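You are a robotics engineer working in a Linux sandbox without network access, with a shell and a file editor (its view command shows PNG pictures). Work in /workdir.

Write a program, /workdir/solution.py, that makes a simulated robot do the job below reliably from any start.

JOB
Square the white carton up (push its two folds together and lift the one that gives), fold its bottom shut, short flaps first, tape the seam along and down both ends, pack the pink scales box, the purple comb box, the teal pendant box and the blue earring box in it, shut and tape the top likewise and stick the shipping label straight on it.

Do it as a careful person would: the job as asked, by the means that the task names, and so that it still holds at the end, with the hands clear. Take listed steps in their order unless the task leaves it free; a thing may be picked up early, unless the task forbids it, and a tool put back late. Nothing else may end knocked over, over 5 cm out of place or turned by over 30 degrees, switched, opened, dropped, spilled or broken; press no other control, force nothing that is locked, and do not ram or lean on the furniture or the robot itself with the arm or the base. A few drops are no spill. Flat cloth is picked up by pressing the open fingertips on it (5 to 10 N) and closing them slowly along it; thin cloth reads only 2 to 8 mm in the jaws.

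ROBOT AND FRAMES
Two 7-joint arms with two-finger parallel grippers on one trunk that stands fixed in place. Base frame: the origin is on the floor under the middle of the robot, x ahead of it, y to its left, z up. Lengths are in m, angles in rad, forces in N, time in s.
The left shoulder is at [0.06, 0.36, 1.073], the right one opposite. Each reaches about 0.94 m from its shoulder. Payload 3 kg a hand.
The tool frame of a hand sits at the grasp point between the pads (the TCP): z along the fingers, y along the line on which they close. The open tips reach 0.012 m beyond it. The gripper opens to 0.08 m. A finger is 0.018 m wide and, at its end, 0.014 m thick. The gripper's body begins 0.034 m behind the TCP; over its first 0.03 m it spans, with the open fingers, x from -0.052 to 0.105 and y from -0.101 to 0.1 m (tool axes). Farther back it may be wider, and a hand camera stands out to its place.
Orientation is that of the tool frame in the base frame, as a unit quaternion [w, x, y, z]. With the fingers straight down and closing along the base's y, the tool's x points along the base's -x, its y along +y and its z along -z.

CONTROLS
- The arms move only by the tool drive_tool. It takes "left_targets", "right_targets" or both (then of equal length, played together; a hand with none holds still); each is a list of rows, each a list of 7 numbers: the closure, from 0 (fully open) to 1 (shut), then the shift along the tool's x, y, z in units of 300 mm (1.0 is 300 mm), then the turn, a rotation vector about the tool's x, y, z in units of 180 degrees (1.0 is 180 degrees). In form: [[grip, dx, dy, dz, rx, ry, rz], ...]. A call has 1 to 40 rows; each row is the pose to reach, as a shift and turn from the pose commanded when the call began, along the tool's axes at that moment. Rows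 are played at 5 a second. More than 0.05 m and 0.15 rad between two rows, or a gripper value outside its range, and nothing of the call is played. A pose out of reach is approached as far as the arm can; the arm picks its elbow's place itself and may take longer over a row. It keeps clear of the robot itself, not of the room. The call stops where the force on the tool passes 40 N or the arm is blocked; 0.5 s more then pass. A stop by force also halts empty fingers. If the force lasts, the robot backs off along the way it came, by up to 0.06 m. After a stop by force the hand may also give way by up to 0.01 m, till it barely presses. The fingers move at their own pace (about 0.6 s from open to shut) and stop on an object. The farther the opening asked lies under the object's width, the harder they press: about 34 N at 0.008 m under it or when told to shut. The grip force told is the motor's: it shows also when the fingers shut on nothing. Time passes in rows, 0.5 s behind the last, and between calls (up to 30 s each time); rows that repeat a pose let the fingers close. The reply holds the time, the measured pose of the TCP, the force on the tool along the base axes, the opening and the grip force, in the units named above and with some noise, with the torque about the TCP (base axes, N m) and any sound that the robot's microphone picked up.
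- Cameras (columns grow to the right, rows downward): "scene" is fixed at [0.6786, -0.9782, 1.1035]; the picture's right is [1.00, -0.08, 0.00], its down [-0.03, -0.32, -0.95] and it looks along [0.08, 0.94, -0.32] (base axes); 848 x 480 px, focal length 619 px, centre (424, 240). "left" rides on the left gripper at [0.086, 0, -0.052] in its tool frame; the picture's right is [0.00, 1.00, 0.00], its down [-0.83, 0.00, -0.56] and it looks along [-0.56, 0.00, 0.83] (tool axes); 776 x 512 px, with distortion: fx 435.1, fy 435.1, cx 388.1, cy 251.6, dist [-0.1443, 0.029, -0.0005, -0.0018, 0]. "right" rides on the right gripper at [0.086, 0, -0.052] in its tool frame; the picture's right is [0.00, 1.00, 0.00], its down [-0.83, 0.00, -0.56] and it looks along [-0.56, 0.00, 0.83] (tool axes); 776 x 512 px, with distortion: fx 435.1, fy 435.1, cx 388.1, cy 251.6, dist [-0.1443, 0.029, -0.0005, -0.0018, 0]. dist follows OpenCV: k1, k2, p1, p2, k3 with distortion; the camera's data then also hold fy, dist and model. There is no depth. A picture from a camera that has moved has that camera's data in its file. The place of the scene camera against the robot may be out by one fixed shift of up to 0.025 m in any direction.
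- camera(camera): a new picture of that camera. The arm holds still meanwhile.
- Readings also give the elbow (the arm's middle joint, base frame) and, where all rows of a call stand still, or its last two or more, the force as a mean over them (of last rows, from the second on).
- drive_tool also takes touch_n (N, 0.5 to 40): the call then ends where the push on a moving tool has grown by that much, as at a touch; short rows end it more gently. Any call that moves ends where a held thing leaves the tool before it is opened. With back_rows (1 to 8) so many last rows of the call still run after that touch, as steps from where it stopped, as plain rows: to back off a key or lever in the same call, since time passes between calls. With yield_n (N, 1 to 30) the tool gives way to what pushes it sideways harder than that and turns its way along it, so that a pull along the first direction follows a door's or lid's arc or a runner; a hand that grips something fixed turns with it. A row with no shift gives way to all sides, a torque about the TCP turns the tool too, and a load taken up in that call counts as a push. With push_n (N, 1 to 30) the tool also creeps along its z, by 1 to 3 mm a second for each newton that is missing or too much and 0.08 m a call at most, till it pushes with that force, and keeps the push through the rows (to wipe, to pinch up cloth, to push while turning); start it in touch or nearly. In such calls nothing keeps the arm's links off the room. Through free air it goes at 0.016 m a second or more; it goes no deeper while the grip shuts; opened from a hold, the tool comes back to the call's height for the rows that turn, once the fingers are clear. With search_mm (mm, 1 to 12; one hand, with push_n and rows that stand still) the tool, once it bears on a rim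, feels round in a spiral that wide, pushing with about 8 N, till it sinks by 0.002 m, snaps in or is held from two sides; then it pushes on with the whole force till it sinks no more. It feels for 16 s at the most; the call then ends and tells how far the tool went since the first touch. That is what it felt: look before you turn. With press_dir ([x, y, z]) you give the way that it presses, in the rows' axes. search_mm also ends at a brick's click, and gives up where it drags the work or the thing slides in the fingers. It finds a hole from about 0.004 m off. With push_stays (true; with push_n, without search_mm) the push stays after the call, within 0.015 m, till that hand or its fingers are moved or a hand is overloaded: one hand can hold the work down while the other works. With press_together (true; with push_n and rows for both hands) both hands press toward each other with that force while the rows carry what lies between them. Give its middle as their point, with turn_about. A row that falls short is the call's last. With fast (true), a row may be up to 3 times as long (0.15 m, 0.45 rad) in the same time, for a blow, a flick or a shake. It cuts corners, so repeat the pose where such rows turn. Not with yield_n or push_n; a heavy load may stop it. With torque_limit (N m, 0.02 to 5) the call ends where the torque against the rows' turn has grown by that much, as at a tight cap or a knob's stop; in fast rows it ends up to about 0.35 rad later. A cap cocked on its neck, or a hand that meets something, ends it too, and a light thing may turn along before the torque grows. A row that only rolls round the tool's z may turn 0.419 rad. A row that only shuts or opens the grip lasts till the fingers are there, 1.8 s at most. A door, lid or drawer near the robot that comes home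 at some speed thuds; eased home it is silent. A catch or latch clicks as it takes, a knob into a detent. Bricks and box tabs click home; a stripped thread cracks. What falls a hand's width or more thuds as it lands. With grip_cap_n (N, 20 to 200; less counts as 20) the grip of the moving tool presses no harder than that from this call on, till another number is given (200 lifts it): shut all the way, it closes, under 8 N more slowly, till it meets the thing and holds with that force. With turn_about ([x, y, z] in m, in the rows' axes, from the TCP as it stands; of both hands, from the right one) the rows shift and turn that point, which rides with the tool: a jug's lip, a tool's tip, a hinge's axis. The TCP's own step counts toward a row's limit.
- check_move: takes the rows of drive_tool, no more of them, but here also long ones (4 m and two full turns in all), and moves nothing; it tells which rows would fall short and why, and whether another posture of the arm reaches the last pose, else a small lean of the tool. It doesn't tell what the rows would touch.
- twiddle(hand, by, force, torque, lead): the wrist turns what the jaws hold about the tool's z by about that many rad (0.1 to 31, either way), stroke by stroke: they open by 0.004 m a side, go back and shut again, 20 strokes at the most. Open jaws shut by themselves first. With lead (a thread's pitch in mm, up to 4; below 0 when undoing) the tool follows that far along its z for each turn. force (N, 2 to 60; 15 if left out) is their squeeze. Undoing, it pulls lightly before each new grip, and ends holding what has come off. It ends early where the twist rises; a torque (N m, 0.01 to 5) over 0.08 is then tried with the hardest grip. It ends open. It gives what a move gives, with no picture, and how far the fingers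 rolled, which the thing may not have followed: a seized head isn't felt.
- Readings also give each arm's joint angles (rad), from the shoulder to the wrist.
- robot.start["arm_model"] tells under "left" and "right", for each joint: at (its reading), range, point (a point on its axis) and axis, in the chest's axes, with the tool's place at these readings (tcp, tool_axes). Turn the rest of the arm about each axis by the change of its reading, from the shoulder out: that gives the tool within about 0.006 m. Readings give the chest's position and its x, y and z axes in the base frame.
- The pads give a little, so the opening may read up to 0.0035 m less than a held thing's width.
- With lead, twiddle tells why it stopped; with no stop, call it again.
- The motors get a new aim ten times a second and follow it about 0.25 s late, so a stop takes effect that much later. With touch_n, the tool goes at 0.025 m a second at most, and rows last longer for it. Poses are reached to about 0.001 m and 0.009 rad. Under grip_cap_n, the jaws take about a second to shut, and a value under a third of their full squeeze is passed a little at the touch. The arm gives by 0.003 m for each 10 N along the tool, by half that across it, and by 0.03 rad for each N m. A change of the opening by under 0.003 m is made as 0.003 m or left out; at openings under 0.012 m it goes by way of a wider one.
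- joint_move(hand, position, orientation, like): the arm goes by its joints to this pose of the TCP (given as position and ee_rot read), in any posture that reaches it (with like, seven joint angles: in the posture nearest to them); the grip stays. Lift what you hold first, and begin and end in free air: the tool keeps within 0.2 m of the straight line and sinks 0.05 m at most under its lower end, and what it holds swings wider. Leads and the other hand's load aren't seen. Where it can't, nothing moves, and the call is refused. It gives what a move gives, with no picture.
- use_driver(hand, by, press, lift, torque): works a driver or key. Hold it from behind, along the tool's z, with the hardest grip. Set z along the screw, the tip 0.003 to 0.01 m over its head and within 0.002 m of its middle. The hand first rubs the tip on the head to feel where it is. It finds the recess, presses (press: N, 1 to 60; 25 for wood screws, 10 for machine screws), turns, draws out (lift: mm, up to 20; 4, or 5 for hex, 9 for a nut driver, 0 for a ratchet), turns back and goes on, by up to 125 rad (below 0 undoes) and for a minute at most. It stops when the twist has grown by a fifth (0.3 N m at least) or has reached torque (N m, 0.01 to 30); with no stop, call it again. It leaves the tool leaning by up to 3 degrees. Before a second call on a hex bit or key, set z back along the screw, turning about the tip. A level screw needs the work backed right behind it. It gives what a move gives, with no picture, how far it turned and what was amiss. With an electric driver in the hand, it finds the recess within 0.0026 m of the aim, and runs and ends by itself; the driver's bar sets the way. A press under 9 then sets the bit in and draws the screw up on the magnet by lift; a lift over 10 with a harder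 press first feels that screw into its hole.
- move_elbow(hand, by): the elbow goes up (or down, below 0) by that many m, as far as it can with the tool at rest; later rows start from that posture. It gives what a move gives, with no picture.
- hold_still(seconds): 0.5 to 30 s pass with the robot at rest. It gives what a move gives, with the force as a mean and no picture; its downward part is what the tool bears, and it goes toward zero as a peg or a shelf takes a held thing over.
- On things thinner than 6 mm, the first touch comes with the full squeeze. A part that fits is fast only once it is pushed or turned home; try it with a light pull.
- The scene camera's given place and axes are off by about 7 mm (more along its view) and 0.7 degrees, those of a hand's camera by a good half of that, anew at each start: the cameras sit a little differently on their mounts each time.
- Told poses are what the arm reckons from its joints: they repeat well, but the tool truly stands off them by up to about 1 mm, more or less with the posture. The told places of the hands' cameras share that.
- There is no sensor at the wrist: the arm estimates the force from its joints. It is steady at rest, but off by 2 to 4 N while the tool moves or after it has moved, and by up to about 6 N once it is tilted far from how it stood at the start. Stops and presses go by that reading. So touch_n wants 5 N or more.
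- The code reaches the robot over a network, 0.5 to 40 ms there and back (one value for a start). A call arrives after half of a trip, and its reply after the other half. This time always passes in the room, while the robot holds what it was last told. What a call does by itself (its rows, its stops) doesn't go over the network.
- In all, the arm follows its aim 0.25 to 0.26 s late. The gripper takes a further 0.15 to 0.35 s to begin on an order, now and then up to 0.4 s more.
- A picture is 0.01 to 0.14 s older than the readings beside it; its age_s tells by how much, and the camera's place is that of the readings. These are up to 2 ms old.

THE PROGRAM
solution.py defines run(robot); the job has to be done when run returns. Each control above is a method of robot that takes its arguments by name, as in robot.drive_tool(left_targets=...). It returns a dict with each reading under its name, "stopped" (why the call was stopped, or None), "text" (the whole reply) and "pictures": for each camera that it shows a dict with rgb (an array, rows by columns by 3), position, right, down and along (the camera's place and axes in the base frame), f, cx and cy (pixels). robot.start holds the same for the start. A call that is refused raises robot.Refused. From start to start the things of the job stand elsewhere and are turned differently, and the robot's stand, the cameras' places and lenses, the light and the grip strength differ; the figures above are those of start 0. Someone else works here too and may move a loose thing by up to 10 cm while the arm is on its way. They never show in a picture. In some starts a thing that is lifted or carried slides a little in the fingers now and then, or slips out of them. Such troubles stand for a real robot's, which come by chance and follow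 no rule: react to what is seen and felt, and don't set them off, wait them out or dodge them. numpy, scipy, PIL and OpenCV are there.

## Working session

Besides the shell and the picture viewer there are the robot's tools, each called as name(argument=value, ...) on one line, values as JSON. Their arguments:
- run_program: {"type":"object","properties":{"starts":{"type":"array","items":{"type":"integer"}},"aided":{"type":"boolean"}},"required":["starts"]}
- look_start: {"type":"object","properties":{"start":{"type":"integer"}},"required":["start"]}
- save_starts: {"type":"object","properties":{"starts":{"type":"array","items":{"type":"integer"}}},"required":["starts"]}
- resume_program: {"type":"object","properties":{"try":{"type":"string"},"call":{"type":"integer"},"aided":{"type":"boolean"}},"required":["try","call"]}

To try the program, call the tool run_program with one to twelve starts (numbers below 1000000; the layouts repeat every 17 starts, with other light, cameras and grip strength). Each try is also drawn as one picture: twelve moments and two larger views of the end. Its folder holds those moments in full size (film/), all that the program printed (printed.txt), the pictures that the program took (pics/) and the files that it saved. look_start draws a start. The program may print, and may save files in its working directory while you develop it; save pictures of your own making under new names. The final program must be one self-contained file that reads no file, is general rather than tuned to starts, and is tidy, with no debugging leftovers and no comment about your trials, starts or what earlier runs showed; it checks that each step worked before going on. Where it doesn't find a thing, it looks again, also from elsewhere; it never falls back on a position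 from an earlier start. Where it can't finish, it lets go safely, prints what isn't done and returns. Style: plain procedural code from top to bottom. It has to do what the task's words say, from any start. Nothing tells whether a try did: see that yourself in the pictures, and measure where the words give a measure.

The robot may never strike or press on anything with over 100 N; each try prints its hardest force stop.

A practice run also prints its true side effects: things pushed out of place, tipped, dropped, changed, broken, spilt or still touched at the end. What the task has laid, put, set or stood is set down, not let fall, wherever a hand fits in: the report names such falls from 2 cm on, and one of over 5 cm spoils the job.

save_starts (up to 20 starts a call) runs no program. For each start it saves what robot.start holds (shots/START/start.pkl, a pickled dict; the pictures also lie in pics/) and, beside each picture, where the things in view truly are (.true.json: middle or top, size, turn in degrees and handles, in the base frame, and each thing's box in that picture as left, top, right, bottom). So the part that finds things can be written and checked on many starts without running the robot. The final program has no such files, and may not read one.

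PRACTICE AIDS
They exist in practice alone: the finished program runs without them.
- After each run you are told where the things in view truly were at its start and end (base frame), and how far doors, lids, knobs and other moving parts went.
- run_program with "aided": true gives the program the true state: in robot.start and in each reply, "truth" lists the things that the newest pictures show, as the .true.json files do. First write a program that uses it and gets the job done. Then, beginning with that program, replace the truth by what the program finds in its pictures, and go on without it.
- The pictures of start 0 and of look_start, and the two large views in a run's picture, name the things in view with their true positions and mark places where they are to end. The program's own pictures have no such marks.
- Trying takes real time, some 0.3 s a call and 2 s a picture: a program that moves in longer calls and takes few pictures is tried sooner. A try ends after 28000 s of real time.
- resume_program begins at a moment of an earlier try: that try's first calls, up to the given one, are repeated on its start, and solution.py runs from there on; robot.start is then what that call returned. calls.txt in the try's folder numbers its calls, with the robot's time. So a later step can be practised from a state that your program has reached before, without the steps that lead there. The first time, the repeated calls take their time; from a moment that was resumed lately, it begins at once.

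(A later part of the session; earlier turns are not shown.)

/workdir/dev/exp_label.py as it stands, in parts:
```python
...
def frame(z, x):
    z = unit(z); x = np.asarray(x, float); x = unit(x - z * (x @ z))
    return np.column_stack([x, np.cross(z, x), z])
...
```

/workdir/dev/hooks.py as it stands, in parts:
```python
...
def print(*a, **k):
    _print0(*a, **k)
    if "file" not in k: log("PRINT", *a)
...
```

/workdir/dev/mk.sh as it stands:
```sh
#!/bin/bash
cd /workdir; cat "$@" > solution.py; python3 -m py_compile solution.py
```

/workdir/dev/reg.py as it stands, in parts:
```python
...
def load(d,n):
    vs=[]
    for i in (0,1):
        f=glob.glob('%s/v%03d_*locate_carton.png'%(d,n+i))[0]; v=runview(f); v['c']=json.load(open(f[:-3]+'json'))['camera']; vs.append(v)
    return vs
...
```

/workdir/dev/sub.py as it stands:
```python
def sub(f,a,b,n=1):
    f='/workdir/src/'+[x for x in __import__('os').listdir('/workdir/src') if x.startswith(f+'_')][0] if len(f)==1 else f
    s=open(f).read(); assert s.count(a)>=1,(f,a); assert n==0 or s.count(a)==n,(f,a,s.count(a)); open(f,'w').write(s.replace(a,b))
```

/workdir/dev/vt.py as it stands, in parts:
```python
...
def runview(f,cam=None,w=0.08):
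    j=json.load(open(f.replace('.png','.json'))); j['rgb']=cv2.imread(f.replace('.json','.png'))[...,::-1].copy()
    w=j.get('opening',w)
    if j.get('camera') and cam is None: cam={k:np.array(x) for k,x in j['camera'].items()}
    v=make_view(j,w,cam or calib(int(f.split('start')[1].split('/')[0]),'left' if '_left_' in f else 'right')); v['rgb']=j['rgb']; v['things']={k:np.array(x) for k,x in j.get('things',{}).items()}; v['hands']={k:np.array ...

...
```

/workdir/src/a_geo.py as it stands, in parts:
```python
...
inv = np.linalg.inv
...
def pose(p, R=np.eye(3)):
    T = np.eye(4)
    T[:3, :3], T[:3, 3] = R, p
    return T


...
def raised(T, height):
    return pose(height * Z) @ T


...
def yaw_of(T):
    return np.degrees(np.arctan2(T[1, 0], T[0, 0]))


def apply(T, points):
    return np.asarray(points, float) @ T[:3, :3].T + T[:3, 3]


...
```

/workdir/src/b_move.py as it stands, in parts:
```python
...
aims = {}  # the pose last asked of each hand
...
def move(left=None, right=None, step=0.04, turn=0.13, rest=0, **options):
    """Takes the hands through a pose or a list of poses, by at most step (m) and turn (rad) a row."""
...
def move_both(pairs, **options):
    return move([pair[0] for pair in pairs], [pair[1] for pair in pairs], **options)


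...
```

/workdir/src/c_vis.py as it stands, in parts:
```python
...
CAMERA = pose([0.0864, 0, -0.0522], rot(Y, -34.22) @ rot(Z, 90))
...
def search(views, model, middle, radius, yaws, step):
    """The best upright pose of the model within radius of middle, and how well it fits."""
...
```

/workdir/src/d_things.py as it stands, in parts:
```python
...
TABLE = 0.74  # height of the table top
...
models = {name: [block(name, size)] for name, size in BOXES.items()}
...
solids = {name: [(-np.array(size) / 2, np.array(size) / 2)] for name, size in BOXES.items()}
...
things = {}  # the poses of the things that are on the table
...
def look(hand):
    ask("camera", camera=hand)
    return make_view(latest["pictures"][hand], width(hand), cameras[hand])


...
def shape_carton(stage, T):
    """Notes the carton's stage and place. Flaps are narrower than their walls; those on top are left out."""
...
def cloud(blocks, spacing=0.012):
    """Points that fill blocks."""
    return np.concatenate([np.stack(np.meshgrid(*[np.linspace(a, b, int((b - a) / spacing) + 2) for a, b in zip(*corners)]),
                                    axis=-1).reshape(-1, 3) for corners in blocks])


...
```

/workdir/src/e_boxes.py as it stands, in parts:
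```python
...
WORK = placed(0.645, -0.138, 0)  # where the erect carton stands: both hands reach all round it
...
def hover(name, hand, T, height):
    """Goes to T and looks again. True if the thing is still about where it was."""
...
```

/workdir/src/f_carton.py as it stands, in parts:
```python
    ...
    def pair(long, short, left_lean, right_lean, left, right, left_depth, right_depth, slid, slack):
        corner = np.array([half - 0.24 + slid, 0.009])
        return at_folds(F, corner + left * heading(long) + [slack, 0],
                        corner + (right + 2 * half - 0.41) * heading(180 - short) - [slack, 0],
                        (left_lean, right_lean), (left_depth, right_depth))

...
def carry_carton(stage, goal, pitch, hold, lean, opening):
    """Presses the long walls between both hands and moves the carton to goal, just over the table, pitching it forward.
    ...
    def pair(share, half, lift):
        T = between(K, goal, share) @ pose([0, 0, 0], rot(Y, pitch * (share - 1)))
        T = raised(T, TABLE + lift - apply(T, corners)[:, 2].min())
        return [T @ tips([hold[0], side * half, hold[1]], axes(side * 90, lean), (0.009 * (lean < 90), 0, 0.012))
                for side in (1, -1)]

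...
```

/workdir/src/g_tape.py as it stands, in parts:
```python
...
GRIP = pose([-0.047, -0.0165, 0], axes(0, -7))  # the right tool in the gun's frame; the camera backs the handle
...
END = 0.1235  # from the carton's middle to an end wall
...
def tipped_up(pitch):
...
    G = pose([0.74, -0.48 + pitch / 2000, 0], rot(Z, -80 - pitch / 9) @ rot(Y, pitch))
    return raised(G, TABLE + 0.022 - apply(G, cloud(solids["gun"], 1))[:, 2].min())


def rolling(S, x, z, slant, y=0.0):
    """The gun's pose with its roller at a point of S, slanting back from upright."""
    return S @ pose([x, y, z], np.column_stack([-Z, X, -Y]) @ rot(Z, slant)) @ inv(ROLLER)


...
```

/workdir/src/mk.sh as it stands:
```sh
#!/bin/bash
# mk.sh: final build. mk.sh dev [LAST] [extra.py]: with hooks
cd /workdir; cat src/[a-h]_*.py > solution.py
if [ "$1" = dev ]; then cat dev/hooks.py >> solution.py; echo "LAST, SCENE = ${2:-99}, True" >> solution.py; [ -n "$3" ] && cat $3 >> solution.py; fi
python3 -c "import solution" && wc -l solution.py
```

View /workdir/dev/m.jpg

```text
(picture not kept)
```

```bash
cd /workdir && grep -n "1.9, 0, 0.7\|see_slide\|0.012) for share" src/*.py; PYTHONPATH=dev python3 - <<'E'
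from sub import sub
sub('c', 'grey * np.clip(light + 1.2, 0, 0.6) / 0.6 + hidden', 'grey * np.clip(light + 1.9, 0, 0.7) / 0.7 + hidden')
sub('f', 'move_both([pair(share, half, 0.005) for share in np.linspace(0, 1, 25)], step=0.012, rest=2)',
         'move_both([pair(share, half, 0.013 if pitch else 0.005) for share in np.linspace(0, 1, 25)], step=0.012, rest=2)')
sub('f', 'carry_carton(stage, WORK, 0, (0, 0.044), 77, 0.07)', 'carry_carton(stage, WORK, 0, (np.clip(WORK[0, 3] + 0.015 - K[0, 3], -0.07, 0), 0.044), 77, 0.07)')
sub('g', '''def take_gun():''', '''def see_grasp():
    """The right tool's pose in the held gun's frame. The handle's tail comes into view once the gun has slid far forward."""
    view = look("right")
    patches = cv2.connectedComponents(np.uint8(view["teal"] > 0.5))[1]
    tail = np.argmax((patches == patches[380, 388]).any(1))
    ray = CAMERA[:3, :3] @ [0, (tail - view["cy"]) / view["fy"], 1]
    return pose((0.064 * ray[0] / ray[2] - 0.022) * X) @ GRIP if tail else GRIP


def take_gun():''')
sub('g', '''        if hover("gun", "right", raised(things["gun"] @ pose(0.035 * X) @ GRIP, 0.12), 0.9):''',
'''        ahead = min(0.035, 0.88 - things["gun"][0, 3])
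        if hover("gun", "right", raised(things["gun"] @ pose(ahead * X) @ GRIP, 0.12), 0.9):''')
sub('g', '    G = home @ GRIP\n', '    G = home @ see_grasp()\n')
sub('g', '''    """The right tool's pose beside the carton with the gun nose down, just over the table, where a slip does no harm."""''',
 '''    """The gun's pose beside the carton, pitched nose down and just over the table."""''')
sub('g', 'cloud(solids["gun"], 1))[:, 2].min()) @ GRIP', 'cloud(solids["gun"], 1))[:, 2].min())')
sub('g', '''    for way in ([tipped_up(pitch) for pitch in range(0, 91, 10)],
                [rolling(S, END + 0.022, TABLE + 0.05 - S[2, 3], 4, y) @ GRIP for y in (-0.16, 0)]):
        move(right=way, step=0.02, turn=0.09, rest=2)''', '''    for way in ([tipped_up(pitch) for pitch in range(0, 91, 10)],
                [rolling(S, END + 0.022, TABLE + 0.05 - S[2, 3], 4, y) for y in (-0.16, 0)]):
        move(right=way @ GRIP, step=0.02, turn=0.09, rest=2)''')
sub('g', '''    if aims["right"][1, 3] > -0.35:
        T = aims["right"] @ pose(0.025 * X)
        move(right=T, step=0.01)
        move(right=[pose(-0.145 * Y) @ T, tipped_up(90)], step=0.03, turn=0.1)
    move(right=[tipped_up(pitch) for pitch in range(80, -1, -10)], step=0.02, turn=0.09)''',
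'''    if aims["right"][1, 3] > -0.35:
        T = aims["right"] @ pose(0.025 * X)
        move(right=T, step=0.01)
        move(right=[pose(-0.145 * Y) @ T, tipped_up(90) @ see_grasp()], step=0.03, turn=0.1)
    move(right=[tipped_up(pitch) for pitch in range(80, -1, -10)] @ see_grasp(), step=0.02, turn=0.09)''')
E
cat > dev/t4.py <<'E'
exec(open('/workdir/dev/vt.py').read())
out=[]
for f in sorted(glob.glob('runs/08[0-3]*/v*_right_see_handle.png')):
    v=runview(f); look=lambda h:v; g=see_grasp(); out.append(round((GRIP-g)[0,3]*1000))
print(out)
# flat carton, old against new white layer
import reg
E
sed -i '/^import reg/d' dev/t4.py; cat >> dev/t4.py <<'E'
for d in sorted(glob.glob('runs/08[23]*')):
    fs=sorted(glob.glob(d+'/v*_press_folds.png'))[:2]; fl=sorted(glob.glob(d+'/v*_locate_flat.png'))[:2]; o=[]
    for ff in (fs,fl):
        if not ff: continue
        vs=[runview(f) for f in ff]; t={**vs[0]['truth'],**vs[1]['truth']}.get('white carton')
        if not t: continue
        shape_carton('flat',vs[0]['things']['carton']); T0=things['carton']; r=[]
        for lo,span in ((1.9,.7),(1.2,.6)):
            for v,f in zip(vs,ff):
                c=json.load(open(f[:-3]+'json'))['camera']; u,w,l=(v[k]-c[k] for k in ('red','yellow','light'))
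                v['white']=np.clip(2-np.hypot(u-.03,w+.04)/.1,0,1)*np.clip(l+lo,0,span)/span+0*v['black']
            T,fit=search(vs,models['carton'],T0[:3,3],0.13,yaw_of(T0)+np.arange(-45,45,9),0.012)
            e=apply(inv(T),t['centre']); r.append('%.0f %.0f %.1f f%.2f'%(e[0]*1000,e[1]*1000,yaw_of(T)-t['yaw']-90,fit))
        o.append(' / '.join(r))
    print(d,' || '.join(o))
E
python3 dev/t4.py
```

```text
[0, 0, 0, 0, 0, 0, 0, 0, 0, 0, 0, 0, 0, 0, 0, 0, 0, 0, 0, 0, 0, 0, 0, 0, 0, 0, 0, 0, 0, 0, 0, 0, 0, 0, 0, 0, 0, 0, 0, 0, 0, 0, 0, 0, 37, 0, 0, 46, 0, 0, 0, 0, 0, 0, 0, 0, 0, 0, 0, 0, 0, 0, 0, 0, 0, 0, 0, 0, 0, 0, 0, 0, 0, 0, 0, 0, 0, 0, 0, 0, 0, 0, 0, 0, 0, 0]
runs/082_start1 -0 85 -0.2 f0.58 / -0 85 -0.2 f0.58 || -0 84 -0.1 f0.96 / -0 84 -0.1 f0.96
runs/082_start10 -0 85 0.0 f0.58 / -0 85 0.0 f0.58 || -1 84 0.2 f0.92 / -1 84 0.2 f0.92
runs/082_start12 -5 85 -0.1 f0.59 / -6 85 -0.2 f0.58 || -2 84 0.1 f0.97 / -2 84 0.1 f0.98
runs/082_start13 0 86 0.4 f0.59 / 0 86 0.4 f0.59 || 0 86 0.4 f0.97 / 0 86 0.4 f0.97
runs/082_start3 -0 85 -0.2 f0.59 / -0 85 -0.2 f0.59 || -1 84 0.8 f0.97 / -1 84 0.8 f0.96
runs/082_start4 -4 85 -0.1 f0.50 / -4 85 -0.1 f0.50 || 2 82 0.3 f0.76 / 2 82 0.3 f0.76
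runs/082_start7 -1 85 -0.3 f0.59 / -4 85 -0.3 f0.59 || 1 84 0.1 f0.97 / 1 84 0.1 f0.96
runs/082_start8 1 85 -0.2 f0.60 / 1 85 -0.2 f0.60 || -1 85 -0.0 f0.93 / -1 85 0.0 f0.93
runs/083_start0 -1 86 0.2 f0.57 / 0 86 0.1 f0.58 || -1 85 -0.5 f0.91 / -1 85 -0.5 f0.91
runs/083_start11 1 86 -0.1 f0.49 / 1 86 -0.0 f0.49 || -0 85 -0.6 f0.85 / -0 85 -0.6 f0.85
runs/083_start14 9 86 -0.6 f0.35 / 9 86 -0.6 f0.35 || 1 83 -0.2 f0.81 / 1 83 -0.2 f0.81
runs/083_start15 -2 82 -0.3 f0.25 / -2 82 -0.3 f0.25 || 0 84 -0.1 f0.80 / 0 84 -0.1 f0.80
runs/083_start16 -1 85 -0.1 f0.58 / -1 85 -0.1 f0.58 || 2 85 0.5 f0.84 / 2 85 0.5 f0.84
runs/083_start3 0 85 -0.2 f0.60 / 0 85 -0.2 f0.60 || -1 84 0.0 f0.97 / -1 84 0.1 f0.97
runs/083_start5 -1 86 -0.1 f0.42 / -1 86 -0.1 f0.42 || -1 83 0.4 f0.78 / -1 83 0.4 f0.78
runs/083_start8 -2 85 0.0 f0.60 / -2 85 0.0 f0.60 || -1 85 0.2 f0.93 / -1 85 0.2 f0.92
```

```bash
cd /workdir && src/mk.sh dev
```

```text
1365 solution.py
```

run_program(starts=[0,8,15,2,6,9,20,25], aided=true)

```text
start 0: the program ran to its end; ended at 1164 s after 552 calls; force stops 1, the hardest at 40 N; side effects: none; picture: runs/084_start0/film.png
truly, at the start (base frame, m): white carton middle [0.72, -0.217, 0.742], turned -93.0 degrees; pink scales box middle [0.696, -0.006, 0.756], turned -88.0 degrees; white carton inside top [0.676, -0.215, 0.828], turned -93.0 degrees; purple comb box middle [0.782, 0.021, 0.752], turned -83.0 degrees; teal pendant box middle [0.607, 0.011, 0.754], turned -93.0 degrees; blue earring box middle [0.684, 0.168, 0.755], turned 101.0 degrees; shipping label middle [0.897, 0.11, 0.815], turned -62.0 degrees; white carton front bottom flap middle [0.627, -0.213, 0.742], turned to 0.0 degrees (shut 90.0, open 0.0);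 white carton left bottom flap middle [0.632, -0.178, 0.749], turned to 0.0 degrees (shut 90.0, open 0.0); white carton back bottom flap middle [0.619, -0.382, 0.752], turned to 0.0 degrees (shut 90.0, open 0.0); white carton right bottom flap middle [0.621, -0.418, 0.745], turned to -0.0 degrees (shut 90.0, open 0.0); white carton left wall middle [0.722, -0.182, 0.749], turned to 2.0 degrees (shut 90.0, open 0.0); white carton back wall middle [0.713, -0.387, 0.752], turned to 178.0 degrees (shut 90.0, open 0.0); white carton right wall middle [0.711, -0.422, 0.745], turned to 2.0 degrees (shut 90.0, open 0.0); white carton left top flap middle [0.812, -0.186, 0.749], turned to 0.0 degrees (shut 90.0, open 0.0); white carton front top flap middle [0.814, -0.221, 0.742], turned to 0.0 degrees (shut 90.0, open 0.0)
truly, at the end (base frame, m): white carton middle [0.643, -0.051, 0.792], turned 0.0 degrees; shipping label middle [0.648, -0.095, 0.846], turned -90.0 degrees; white carton back top flap middle [0.641, -0.181, 0.844], turned to 89.1 degrees (shut 90.0, open 0.0); white carton back wall middle [0.641, -0.224, 0.792], turned to 89.2 degrees (shut 90.0, open 0.0); white carton front top flap middle [0.643, -0.094, 0.844], turned to 89.3 degrees (shut 90.0, open 0.0); white carton left top flap middle [0.563, -0.138, 0.839], turned to 89.8 degrees (shut 90.0, open 0.0); teal tape gun middle [0.856, -0.554, 0.769], turned 3.0 degrees; white carton right top flap middle [0.721, -0.137, 0.837], turned to 92.9 degrees (shut 90.0, open 0.0)
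truly, parts that move: white carton front bottom flap turns from 90 (shut) to 0 (open) degrees: 0 at the start, 0 to 90 on the way, 90 at the end; white carton left bottom flap turns from 90 (shut) to 0 (open) degrees: 0 at the start, 0 to 160.6 on the way, 89.7 at the end; white carton back bottom flap turns from 90 (shut) to 0 (open) degrees: 0 at the start, 0 to 90 on the way, 90 at the end; white carton right bottom flap turns from 90 (shut) to 0 (open) degrees: -0 at the start, -0 to 157 on the way, 89.7 at the end; white carton left wall turns from 90 (shut) to 0 (open) degrees: 2 at the start, 2 to 134.9 on the way, 90.8 at the end; white carton back wall turns from 90 (shut) to 0 (open) degrees: 178 at the start, 45.1 to 178 on the way, 89.2 at the end; white carton right wall turns from 90 (shut) to 0 (open) degrees: 2 at the start, 2 to 134.9 on the way, 90.8 at the end; white carton left top flap turns from 90 (shut) to 0 (open) degrees: 0 at the start, 0 to 154.7 on the way, 89.8 at the end
The tape gun is not back yet, because the arm stopped: stopped in row 23 (right hand): the force on the tool passed its limit at 40 N (the readings are from after the stop); the commanded pose is now the measured one.

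start 8: the program ran to its end; ended at 1025 s after 482 calls; force stops 0; side effects: none; picture: runs/084_start8/film.png
truly, at the start (base frame, m): white carton middle [0.718, -0.184, 0.742], turned -95.0 degrees; pink scales box middle [0.653, 0.148, 0.756], turned -100.0 degrees; white carton inside top [0.673, -0.18, 0.828], turned -95.0 degrees; purple comb box middle [0.625, 0.032, 0.752], turned 15.0 degrees; teal pendant box middle [0.729, 0.29, 0.754], turned 44.0 degrees; blue earring box middle [0.768, 0.16, 0.755], turned -94.0 degrees; shipping label middle [0.75, 0.044, 0.815], turned -97.0 degrees; label feeder middle [0.775, 0.041, 0.777], turned -97.0 degrees; white carton left bottom flap middle [0.631, -0.141, 0.749], turned to 0.0 degrees (shut 90.0, open 0.0); white carton front bottom flap middle [0.624, -0.175, 0.742], turned to 0.0 degrees (shut 90.0, open 0.0); white carton back bottom flap middle [0.609, -0.345, 0.752], turned to 0.0 degrees (shut 90.0, open 0.0); white carton right bottom flap middle [0.61, -0.38, 0.745], turned to -0.0 degrees (shut 90.0, open 0.0); white carton left wall middle [0.721, -0.149, 0.749], turned to 2.0 degrees (shut 90.0, open 0.0); white carton back wall middle [0.703, -0.353, 0.752], turned to 178.0 degrees (shut 90.0, open 0.0); white carton right wall middle [0.7, -0.388, 0.745], turned to 2.0 degrees (shut 90.0, open 0.0)
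truly, at the end (base frame, m): white carton middle [0.637, -0.053, 0.792], turned 1.0 degrees; shipping label middle [0.64, -0.094, 0.845], turned -88.0 degrees; white carton back top flap middle [0.634, -0.184, 0.843], turned to 90.0 degrees (shut 90.0, open 0.0); white carton back wall middle [0.634, -0.227, 0.792], turned to 88.0 degrees (shut 90.0, open 0.0); white carton front top flap middle [0.638, -0.096, 0.843], turned to 90.3 degrees (shut 90.0, open 0.0); teal tape gun middle [0.799, -0.578, 0.769], turned 23.0 degrees; label feeder middle [0.775, 0.041, 0.777], turned -97.0 degrees; white carton left top flap middle [0.557, -0.143, 0.839], turned to 90.8 degrees (shut 90.0, open 0.0); white carton right top flap middle [0.715, -0.137, 0.836], turned to 94.1 degrees (shut 90.0, open 0.0); white carton left wall middle [0.514, -0.142, 0.792], turned to 92.0 degrees (shut 90.0, open 0.0)
truly, parts that move: white carton left bottom flap turns from 90 (shut) to 0 (open) degrees: 0 at the start, 0 to 160.1 on the way, 89.9 at the end; white carton front bottom flap turns from 90 (shut) to 0 (open) degrees: 0 at the start, -1.5 to 90.3 on the way, 90 at the end; white carton back bottom flap turns from 90 (shut) to 0 (open) degrees: 0 at the start, -1.5 to 90.2 on the way, 90 at the end; white carton right bottom flap turns from 90 (shut) to 0 (open) degrees: -0 at the start, -0 to 151.8 on the way, 89.9 at the end; white carton left wall turns from 90 (shut) to 0 (open) degrees: 2 at the start, 2 to 134.6 on the way, 92 at the end; white carton back wall turns from 90 (shut) to 0 (open) degrees: 178 at the start, 45.4 to 178 on the way, 88 at the end; white carton right wall turns from 90 (shut) to 0 (open) degrees: 2 at the start, 2 to 134.6 on the way, 92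 at the end; white carton right top flap turns from 90 (shut) to 0 (open) degrees: -0 at the start, -0 to 161.6 on the way, 94.1 at the end

start 15: the program ran to its end; ended at 555 s after 259 calls; force stops 0; side effects: none; picture: runs/084_start15/film.png
truly, at the start (base frame, m): white carton middle [0.741, -0.165, 0.742], turned -83.0 degrees; pink scales box middle [0.603, 0.039, 0.756], turned -85.0 degrees; white carton inside top [0.697, -0.171, 0.828], turned -83.0 degrees; purple comb box middle [0.676, 0.067, 0.752], turned -91.0 degrees; teal pendant box middle [0.603, 0.249, 0.754], turned 89.0 degrees; blue earring box middle [0.698, 0.208, 0.755], turned 18.0 degrees; shipping label middle [0.845, 0.082, 0.815], turned -101.0 degrees; white carton back bottom flap middle [0.669, -0.346, 0.752], turned to 0.0 degrees (shut 90.0, open 0.0); white carton right bottom flap middle [0.678, -0.38, 0.745], turned to -0.0 degrees (shut 90.0, open 0.0); white carton back wall middle [0.762, -0.334, 0.752], turned to 178.0 degrees (shut 90.0, open 0.0); white carton front bottom flap middle [0.648, -0.177, 0.742], turned to 0.0 degrees (shut 90.0, open 0.0); white carton right wall middle [0.767, -0.369, 0.745], turned to 2.0 degrees (shut 90.0, open 0.0); white carton left bottom flap middle [0.648, -0.142, 0.749], turned to 0.0 degrees (shut 90.0, open 0.0); white carton left wall middle [0.737, -0.131, 0.749], turned to 2.0 degrees (shut 90.0, open 0.0); label feeder middle [0.87, 0.078, 0.777], turned -101.0 degrees; white carton back top flap middle [0.856, -0.322, 0.752], turned to 0.0 degrees (shut 90.0, open 0.0)
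truly, at the end (base frame, m): white carton middle [0.645, -0.051, 0.792], turned 0.0 degrees; purple comb box middle [0.768, 0.068, 0.752], turned -99.0 degrees; teal pendant box middle [0.603, 0.249, 0.754], turned 89.0 degrees; blue earring box middle [0.698, 0.288, 0.755], turned 18.0 degrees; shipping label middle [0.845, 0.082, 0.815], turned -101.0 degrees; white carton back top flap middle [0.639, -0.224, 0.886], turned to 0.5 degrees (shut 90.0, open 0.0); label feeder middle [0.87, 0.078, 0.777], turned -101.0 degrees; white carton front top flap middle [0.645, -0.051, 0.886], turned to 0.6 degrees (shut 90.0, open 0.0); white carton back wall middle [0.639, -0.224, 0.792], turned to 87.9 degrees (shut 90.0, open 0.0); teal tape gun middle [0.8, -0.518, 0.769], turned 5.0 degrees; white carton left top flap middle [0.521, -0.138, 0.882], turned to 0.8 degrees (shut 90.0, open 0.0); white carton right top flap middle [0.764, -0.136, 0.882], turned to 0.2 degrees (shut 90.0, open 0.0)
truly, parts that move: white carton back bottom flap turns from 90 (shut) to 0 (open) degrees: 0 at the start, 0 to 90.2 on the way, 90 at the end; white carton right bottom flap turns from 90 (shut) to 0 (open) degrees: -0 at the start, -0 to 156.3 on the way, 90 at the end; white carton back wall turns from 90 (shut) to 0 (open) degrees: 178 at the start, 45 to 178 on the way, 87.9 at the end; white carton front bottom flap turns from 90 (shut) to 0 (open) degrees: 0 at the start, 0 to 90.3 on the way, 90.2 at the end; white carton right wall turns from 90 (shut) to 0 (open) degrees: 2 at the start, 2 to 135 on the way, 92.1 at the end; white carton left bottom flap turns from 90 (shut) to 0 (open) degrees: 0 at the start, 0 to 158.2 on the way, 90 at the end; white carton left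 wall turns from 90 (shut) to 0 (open) degrees: 2 at the start, 2 to 135 on the way, 92.1 at the end; white carton back top flap turns from 90 (shut) to 0 (open) degrees: 0 at the start, -0.1 to 0.6 on the way, 0.5 at the end
TROUBLE pack the boxes there is no room to take the purple box

start 2: the program ran to its end; ended at 1028 s after 478 calls; force stops 0; side effects: none; picture: runs/084_start2/film.png
truly, at the start (base frame, m): white carton middle [0.714, -0.199, 0.742], turned -104.0 degrees; pink scales box middle [0.788, 0.205, 0.756], turned 79.0 degrees; white carton inside top [0.671, -0.188, 0.828], turned -104.0 degrees; purple comb box middle [0.601, 0.095, 0.752], turned 98.0 degrees; teal pendant box middle [0.62, 0.264, 0.754], turned -76.0 degrees; blue earring box middle [0.693, 0.162, 0.755], turned 74.0 degrees; shipping label middle [0.824, 0.056, 0.815], turned -85.0 degrees; white carton back bottom flap middle [0.582, -0.341, 0.752], turned to 0.0 degrees (shut 90.0, open 0.0); white carton back wall middle [0.673, -0.364, 0.752], turned to 178.0 degrees (shut 90.0, open 0.0); white carton right bottom flap middle [0.577, -0.376, 0.745], turned to -0.0 degrees (shut 90.0, open 0.0); white carton front bottom flap middle [0.623, -0.176, 0.742], turned to 0.0 degrees (shut 90.0, open 0.0); white carton right wall middle [0.664, -0.398, 0.745], turned to 2.0 degrees (shut 90.0, open 0.0); white carton left bottom flap middle [0.635, -0.143, 0.749], turned to 0.0 degrees (shut 90.0, open 0.0); white carton left wall middle [0.722, -0.165, 0.749], turned to 2.0 degrees (shut 90.0, open 0.0); white carton back top flap middle [0.764, -0.387, 0.752], turned to 0.0 degrees (shut 90.0, open 0.0); white carton right top flap middle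 [0.751, -0.42, 0.745], turned to -0.0 degrees (shut 90.0, open 0.0)
truly, at the end (base frame, m): white carton middle [0.644, -0.056, 0.796], turned 1.0 degrees; shipping label middle [0.65, -0.098, 0.848], turned -89.0 degrees; white carton back top flap middle [0.64, -0.187, 0.844], turned to 90.2 degrees (shut 90.0, open 0.0); white carton back wall middle [0.641, -0.229, 0.792], turned to 88.2 degrees (shut 90.0, open 0.0); white carton front top flap middle [0.644, -0.1, 0.845], turned to 90.4 degrees (shut 90.0, open 0.0); teal tape gun middle [0.809, -0.522, 0.769], turned 8.0 degrees; white carton left top flap middle [0.563, -0.146, 0.839], turned to 92.1 degrees (shut 90.0, open 0.0); label feeder middle [0.85, 0.058, 0.777], turned -85.0 degrees; white carton right top flap middle [0.721, -0.141, 0.838], turned to 94.4 degrees (shut 90.0, open 0.0); white carton left wall middle [0.52, -0.144, 0.794], turned to 91.8 degrees (shut 90.0, open 0.0)
truly, parts that move: white carton back bottom flap turns from 90 (shut) to 0 (open) degrees: 0 at the start, 0 to 89.6 on the way, 88.8 at the end; white carton back wall turns from 90 (shut) to 0 (open) degrees: 178 at the start, 45 to 178 on the way, 88.2 at the end; white carton right bottom flap turns from 90 (shut) to 0 (open) degrees: -0 at the start, -0 to 154.7 on the way, 89.7 at the end; white carton front bottom flap turns from 90 (shut) to 0 (open) degrees: 0 at the start, 0 to 88.9 on the way, 88.8 at the end; white carton right wall turns from 90 (shut) to 0 (open) degrees: 2 at the start, 2 to 135 on the way, 91.8 at the end; white carton left bottom flap turns from 90 (shut) to 0 (open) degrees: 0 at the start, 0 to 158.6 on the way, 89.7 at the end; white carton left wall turns from 90 (shut)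 to 0 (open) degrees: 2 at the start, 2 to 135 on the way, 91.8 at the end; white carton back top flap turns from 90 (shut) to 0 (open) degrees: 0 at the start, 0 to 90.3 on the way, 90.2 at the end

start 6: the program ran to its end; ended at 1027 s after 481 calls; force stops 0; side effects: none; picture: runs/084_start6/film.png
truly, at the start (base frame, m): white carton middle [0.716, -0.161, 0.742], turned -72.0 degrees; pink scales box middle [0.587, 0.134, 0.756], turned -123.0 degrees; white carton inside top [0.673, -0.175, 0.828], turned -72.0 degrees; purple comb box middle [0.715, 0.101, 0.752], turned -136.0 degrees; teal pendant box middle [0.576, 0.246, 0.754], turned 39.0 degrees; blue earring box middle [0.77, 0.283, 0.755], turned 155.0 degrees; shipping label middle [0.85, 0.099, 0.815], turned -79.0 degrees; white carton front bottom flap middle [0.626, -0.191, 0.742], turned to 0.0 degrees (shut 90.0, open 0.0); white carton left bottom flap middle [0.619, -0.156, 0.749], turned to 0.0 degrees (shut 90.0, open 0.0); white carton back bottom flap middle [0.68, -0.352, 0.752], turned to 0.0 degrees (shut 90.0, open 0.0); white carton right bottom flap middle [0.695, -0.384, 0.745], turned to -0.0 degrees (shut 90.0, open 0.0); white carton left wall middle [0.704, -0.128, 0.749], turned to 2.0 degrees (shut 90.0, open 0.0); white carton back wall middle [0.769, -0.322, 0.752], turned to 178.0 degrees (shut 90.0, open 0.0); white carton right wall middle [0.78, -0.356, 0.745], turned to 2.0 degrees (shut 90.0, open 0.0); label feeder middle [0.876, 0.104, 0.777], turned -79.0 degrees; white carton left top flap middle [0.79, -0.099, 0.749], turned to 0.0 degrees (shut 90.0, open 0.0)
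truly, at the end (base frame, m): white carton middle [0.64, -0.049, 0.793], turned 1.0 degrees; shipping label middle [0.647, -0.094, 0.845], turned -89.0 degrees; teal tape gun middle [0.756, -0.561, 0.769], turned 17.0 degrees; white carton back top flap middle [0.638, -0.179, 0.843], turned to 90.2 degrees (shut 90.0, open 0.0); white carton back wall middle [0.639, -0.222, 0.792], turned to 88.0 degrees (shut 90.0, open 0.0); white carton front top flap middle [0.642, -0.092, 0.843], turned to 90.3 degrees (shut 90.0, open 0.0); white carton left top flap middle [0.561, -0.139, 0.839], turned to 90.6 degrees (shut 90.0, open 0.0); label feeder middle [0.876, 0.104, 0.777], turned -79.0 degrees; white carton right top flap middle [0.718, -0.132, 0.837], turned to 94.0 degrees (shut 90.0, open 0.0); white carton left wall middle [0.518, -0.139, 0.793], turned to 92.0 degrees (shut 90.0, open 0.0)
truly, parts that move: white carton front bottom flap turns from 90 (shut) to 0 (open) degrees: 0 at the start, 0 to 89.7 on the way, 89.7 at the end; white carton left bottom flap turns from 90 (shut) to 0 (open) degrees: 0 at the start, 0 to 160.3 on the way, 89.7 at the end; white carton back bottom flap turns from 90 (shut) to 0 (open) degrees: 0 at the start, 0 to 89.8 on the way, 89.8 at the end; white carton right bottom flap turns from 90 (shut) to 0 (open) degrees: -0 at the start, -0 to 156.2 on the way, 89.7 at the end; white carton left wall turns from 90 (shut) to 0 (open) degrees: 2 at the start, 2 to 133.9 on the way, 92 at the end; white carton back wall turns from 90 (shut) to 0 (open) degrees: 178 at the start, 46.1 to 178 on the way, 88 at the end; white carton right wall turns from 90 (shut) to 0 (open) degrees: 2 at the start, 2 to 133.9 on the way, 92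 at the end; white carton left top flap turns from 90 (shut) to 0 (open) degrees: 0 at the start, 0 to 155.9 on the way, 90.6 at the end

start 9: the program ran to its end; ended at 1068 s after 500 calls; force stops 0; side effects: none; picture: runs/084_start9/film.png
truly, at the start (base frame, m): white carton middle [0.725, -0.065, 0.742], turned -90.0 degrees; pink scales box middle [0.586, 0.123, 0.756], turned 176.0 degrees; white carton inside top [0.68, -0.065, 0.828], turned -90.0 degrees; purple comb box middle [0.718, 0.169, 0.752], turned 80.0 degrees; teal pendant box middle [0.59, 0.364, 0.754], turned -85.0 degrees; blue earring box middle [0.723, 0.354, 0.755], turned 147.0 degrees; shipping label middle [0.83, 0.17, 0.815], turned -90.0 degrees; white carton back bottom flap middle [0.631, -0.235, 0.752], turned to 0.0 degrees (shut 90.0, open 0.0); white carton right bottom flap middle [0.635, -0.27, 0.745], turned to -0.0 degrees (shut 90.0, open 0.0); white carton front bottom flap middle [0.631, -0.065, 0.742], turned to 0.0 degrees (shut 90.0, open 0.0); white carton left bottom flap middle [0.635, -0.03, 0.749], turned to 0.0 degrees (shut 90.0, open 0.0); white carton back wall middle [0.725, -0.235, 0.752], turned to 178.0 degrees (shut 90.0, open 0.0); white carton right wall middle [0.725, -0.271, 0.745], turned to 2.0 degrees (shut 90.0, open 0.0); white carton left wall middle [0.725, -0.03, 0.749], turned to 2.0 degrees (shut 90.0, open 0.0); white carton back top flap middle [0.819, -0.235, 0.752], turned to 0.0 degrees (shut 90.0, open 0.0); white carton right top flap middle [0.815, -0.27, 0.745], turned to -0.0 degrees (shut 90.0, open 0.0)
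truly, at the end (base frame, m): white carton middle [0.64, -0.054, 0.794], turned 2.0 degrees; shipping label middle [0.647, -0.097, 0.846], turned -88.0 degrees; teal tape gun middle [0.734, -0.477, 0.769], turned 3.0 degrees; white carton back top flap middle [0.639, -0.185, 0.843], turned to 90.2 degrees (shut 90.0, open 0.0); white carton back wall middle [0.641, -0.228, 0.792], turned to 88.0 degrees (shut 90.0, open 0.0); white carton front top flap middle [0.642, -0.098, 0.844], turned to 90.3 degrees (shut 90.0, open 0.0); white carton left top flap middle [0.562, -0.146, 0.839], turned to 91.0 degrees (shut 90.0, open 0.0); label feeder middle [0.856, 0.17, 0.777], turned -90.0 degrees; white carton right top flap middle [0.719, -0.137, 0.838], turned to 93.3 degrees (shut 90.0, open 0.0); white carton left wall middle [0.519, -0.146, 0.793], turned to 92.0 degrees (shut 90.0, open 0.0)
truly, parts that move: white carton back bottom flap turns from 90 (shut) to 0 (open) degrees: 0 at the start, 0 to 89.4 on the way, 89.4 at the end; white carton right bottom flap turns from 90 (shut) to 0 (open) degrees: -0 at the start, -0 to 155.4 on the way, 89.7 at the end; white carton front bottom flap turns from 90 (shut) to 0 (open) degrees: 0 at the start, 0 to 89.4 on the way, 89.4 at the end; white carton left bottom flap turns from 90 (shut) to 0 (open) degrees: 0 at the start, 0 to 160.4 on the way, 89.7 at the end; white carton back wall turns from 90 (shut) to 0 (open) degrees: 178 at the start, 45.4 to 178 on the way, 88 at the end; white carton right wall turns from 90 (shut) to 0 (open) degrees: 2 at the start, 2 to 134.6 on the way, 92 at the end; white carton left wall turns from 90 (shut) to 0 (open) degrees: 2 at the start, 2 to 134.6 on the way, 92 at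 the end; white carton back top flap turns from 90 (shut) to 0 (open) degrees: 0 at the start, 0 to 90.3 on the way, 90.2 at the end
The tape gun is not back yet, because a held thing slipped out of the fingers.

start 20: the program crashed; ended at 875 s after 424 calls; force stops 0; side effects: parcel back top is still touched; parcel front top is still touched; parcel gun is still touched; picture: runs/084_start20/film.png
truly, at the start (base frame, m): white carton middle [0.704, -0.068, 0.742], turned -77.0 degrees; pink scales box middle [0.656, 0.133, 0.756], turned 73.0 degrees; white carton inside top [0.66, -0.078, 0.828], turned -77.0 degrees; purple comb box middle [0.778, 0.173, 0.752], turned -70.0 degrees; teal pendant box middle [0.65, 0.256, 0.754], turned -80.0 degrees; blue earring box middle [0.846, 0.347, 0.755], turned -12.0 degrees; shipping label middle [0.893, 0.134, 0.815], turned -108.0 degrees; white carton back bottom flap middle [0.65, -0.254, 0.752], turned to 0.0 degrees (shut 90.0, open 0.0); white carton right bottom flap middle [0.662, -0.288, 0.745], turned to -0.0 degrees (shut 90.0, open 0.0); white carton front bottom flap middle [0.612, -0.089, 0.742], turned to 0.0 degrees (shut 90.0, open 0.0); white carton left bottom flap middle [0.608, -0.054, 0.749], turned to 0.0 degrees (shut 90.0, open 0.0); white carton back wall middle [0.742, -0.233, 0.752], turned to 178.0 degrees (shut 90.0, open 0.0); white carton right wall middle [0.75, -0.268, 0.745], turned to 2.0 degrees (shut 90.0, open 0.0); white carton left wall middle [0.696, -0.034, 0.749], turned to 2.0 degrees (shut 90.0, open 0.0); white carton back top flap middle [0.833, -0.212, 0.752], turned to 0.0 degrees (shut 90.0, open 0.0); white carton right top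 flap middle [0.837, -0.247, 0.745], turned to -0.0 degrees (shut 90.0, open 0.0)
truly, at the end (base frame, m): white carton middle [0.638, -0.046, 0.792], turned 5.0 degrees; shipping label middle [0.893, 0.134, 0.815], turned -108.0 degrees; white carton left top flap middle [0.564, -0.14, 0.837], turned to 92.9 degrees (shut 90.0, open 0.0); white carton back top flap middle [0.644, -0.176, 0.844], turned to 88.4 degrees (shut 90.0, open 0.0); white carton front top flap middle [0.641, -0.089, 0.844], turned to 88.9 degrees (shut 90.0, open 0.0); white carton left wall middle [0.521, -0.143, 0.792], turned to 91.3 degrees (shut 90.0, open 0.0); teal tape gun middle [0.834, -0.163, 0.886], turned -83.0 degrees; white carton back wall middle [0.648, -0.219, 0.792], turned to 88.7 degrees (shut 90.0, open 0.0); white carton back bottom flap middle [0.644, -0.176, 0.742], turned to 90.0 degrees (shut 90.0, open 0.0); white carton front bottom flap middle [0.641, -0.089, 0.742], turned to 90.0 degrees (shut 90.0, open 0.0); white carton right top flap middle [0.721, -0.125, 0.837], turned to 92.4 degrees (shut 90.0, open 0.0); white carton right wall middle [0.764, -0.123, 0.792], turned to 91.3 degrees (shut 90.0, open 0.0); label feeder middle [0.918, 0.125, 0.777], turned -108.0 degrees; carton leaflet middle [1.144, -0.174, 0.873], turned -92.0 degrees
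truly, parts that move: white carton back bottom flap turns from 90 (shut) to 0 (open) degrees: 0 at the start, 0 to 90.3 on the way, 90 at the end; white carton right bottom flap turns from 90 (shut) to 0 (open) degrees: -0 at the start, -0 to 157.3 on the way, 90 at the end; white carton front bottom flap turns from 90 (shut) to 0 (open) degrees: 0 at the start, 0 to 90.3 on the way, 90 at the end; white carton left bottom flap turns from 90 (shut) to 0 (open) degrees: 0 at the start, 0 to 158.3 on the way, 89.9 at the end; white carton back wall turns from 90 (shut) to 0 (open) degrees: 178 at the start, 45.2 to 178 on the way, 88.7 at the end; white carton right wall turns from 90 (shut) to 0 (open) degrees: 2 at the start, 2 to 134.8 on the way, 91.3 at the end; white carton left wall turns from 90 (shut) to 0 (open) degrees: 2 at the start, 2 to 134.8 on the way, 91.3 at the end; white carton back top flap turns from 90 (shut) to 0 (open) degrees: 0 at the start, 0 to 88.7 on the way, 88.4 at the end
Laying the gun down, because a held thing slipped out of the fingers.
solution.py:955: RuntimeWarning: divide by zero encountered in divide
  tail, front = tail * view["f"] * 0.02 / np.median(widths[150:170]), front * view["f"] * 0.02 / np.median(widths[320:340])
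solution.py:27: RuntimeWarning: invalid value encountered in divide
  return np.asarray(v, float) / norm(v)
Traceback (most recent call last):
  File "solution.py", line 1360, in run
    step()
    ~~~~^^
  File "solution.py", line 1244, in <lambda>
    ("tape the top", lambda: tape_seam("shut")),
                             ~~~~~~~~~^^^^^^^^
  File "solution.py", line 1156, in tape_seam
    lay_tape(S, hold)
    ~~~~~~~~^^^^^^^^^
  File "solution.py", line 1084, in lay_tape
    roll((END + 0.022, -0.05, -6), step=0.02)
    ~~~~^^^^^^^^^^^^^^^^^^^^^^^^^^^^^^^^^^^^^
  File "solution.py", line 1052, in roll
    move(right=[rolling(S, *point) @ twisted for point in points], step=step, turn=0.06, rest=2)
    ~~~~^^^^^^^^^^^^^^^^^^^^^^^^^^^^^^^^^^^^^^^^^^^^^^^^^^^^^^^^^^^^^^^^^^^^^^^^^^^^^^^^^^^^^^^^
  File "solution.py", line 158, in move
    paths[hand] += [to_pose(q) for q in np.linspace(a, b, int(rows + 1.999) + (rows < 0.001))[1:]]
                                                          ~~~^^^^^^^^^^^^^^
ValueError: cannot convert float NaN to integer

start 25: the program ran to its end; ended at 1024 s after 472 calls; force stops 0; side effects: none; picture: runs/084_start25/film.png
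truly, at the start (base frame, m): white carton middle [0.718, -0.184, 0.742], turned -95.0 degrees; pink scales box middle [0.653, 0.148, 0.756], turned -100.0 degrees; white carton inside top [0.673, -0.18, 0.828], turned -95.0 degrees; purple comb box middle [0.625, 0.032, 0.752], turned 15.0 degrees; teal pendant box middle [0.729, 0.29, 0.754], turned 44.0 degrees; blue earring box middle [0.768, 0.16, 0.755], turned -94.0 degrees; shipping label middle [0.75, 0.044, 0.815], turned -97.0 degrees; white carton back bottom flap middle [0.609, -0.345, 0.752], turned to 0.0 degrees (shut 90.0, open 0.0); white carton front bottom flap middle [0.624, -0.175, 0.742], turned to 0.0 degrees (shut 90.0, open 0.0); white carton left bottom flap middle [0.631, -0.141, 0.749], turned to 0.0 degrees (shut 90.0, open 0.0); white carton back wall middle [0.703, -0.353, 0.752], turned to 178.0 degrees (shut 90.0, open 0.0); white carton left wall middle [0.721, -0.149, 0.749], turned to 2.0 degrees (shut 90.0, open 0.0); label feeder middle [0.775, 0.041, 0.777], turned -97.0 degrees; white carton back top flap middle [0.796, -0.361, 0.752], turned to 0.0 degrees (shut 90.0, open 0.0); white carton front top flap middle [0.811, -0.192, 0.742], turned to 0.0 degrees (shut 90.0, open 0.0); white carton left top flap middle [0.81, -0.157, 0.749], turned to 0.0 degrees (shut 90.0, open 0.0)
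truly, at the end (base frame, m): white carton middle [0.638, -0.051, 0.792], turned 1.0 degrees; shipping label middle [0.643, -0.095, 0.845], turned -89.0 degrees; white carton back top flap middle [0.636, -0.182, 0.843], turned to 89.5 degrees (shut 90.0, open 0.0); white carton back wall middle [0.636, -0.225, 0.792], turned to 88.4 degrees (shut 90.0, open 0.0); white carton front top flap middle [0.639, -0.094, 0.843], turned to 90.0 degrees (shut 90.0, open 0.0); teal tape gun middle [0.799, -0.579, 0.769], turned 20.0 degrees; label feeder middle [0.775, 0.041, 0.777], turned -97.0 degrees; white carton left top flap middle [0.559, -0.141, 0.837], turned to 92.5 degrees (shut 90.0, open 0.0); white carton right top flap middle [0.716, -0.136, 0.838], turned to 91.0 degrees (shut 90.0, open 0.0); white carton left wall middle [0.516, -0.14, 0.792], turned to 91.6 degrees (shut 90.0, open 0.0)
truly, parts that move: white carton back bottom flap turns from 90 (shut) to 0 (open) degrees: 0 at the start, 0 to 90.1 on the way, 90 at the end; white carton front bottom flap turns from 90 (shut) to 0 (open) degrees: 0 at the start, 0 to 90.3 on the way, 90 at the end; white carton left bottom flap turns from 90 (shut) to 0 (open) degrees: 0 at the start, 0 to 158.4 on the way, 89.8 at the end; white carton back wall turns from 90 (shut) to 0 (open) degrees: 178 at the start, 45.5 to 178 on the way, 88.4 at the end; white carton left wall turns from 90 (shut) to 0 (open) degrees: 2 at the start, 2 to 134.5 on the way, 91.6 at the end; white carton back top flap turns from 90 (shut) to 0 (open) degrees: 0 at the start, 0 to 89.6 on the way, 89.5 at the end; white carton front top flap turns from 90 (shut) to 0 (open) degrees: 0 at the start, 0 to 90.1 on the way, 90 at the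 end; white carton left top flap turns from 90 (shut) to 0 (open) degrees: 0 at the start, 0 to 158.9 on the way, 92.5 at the end
```

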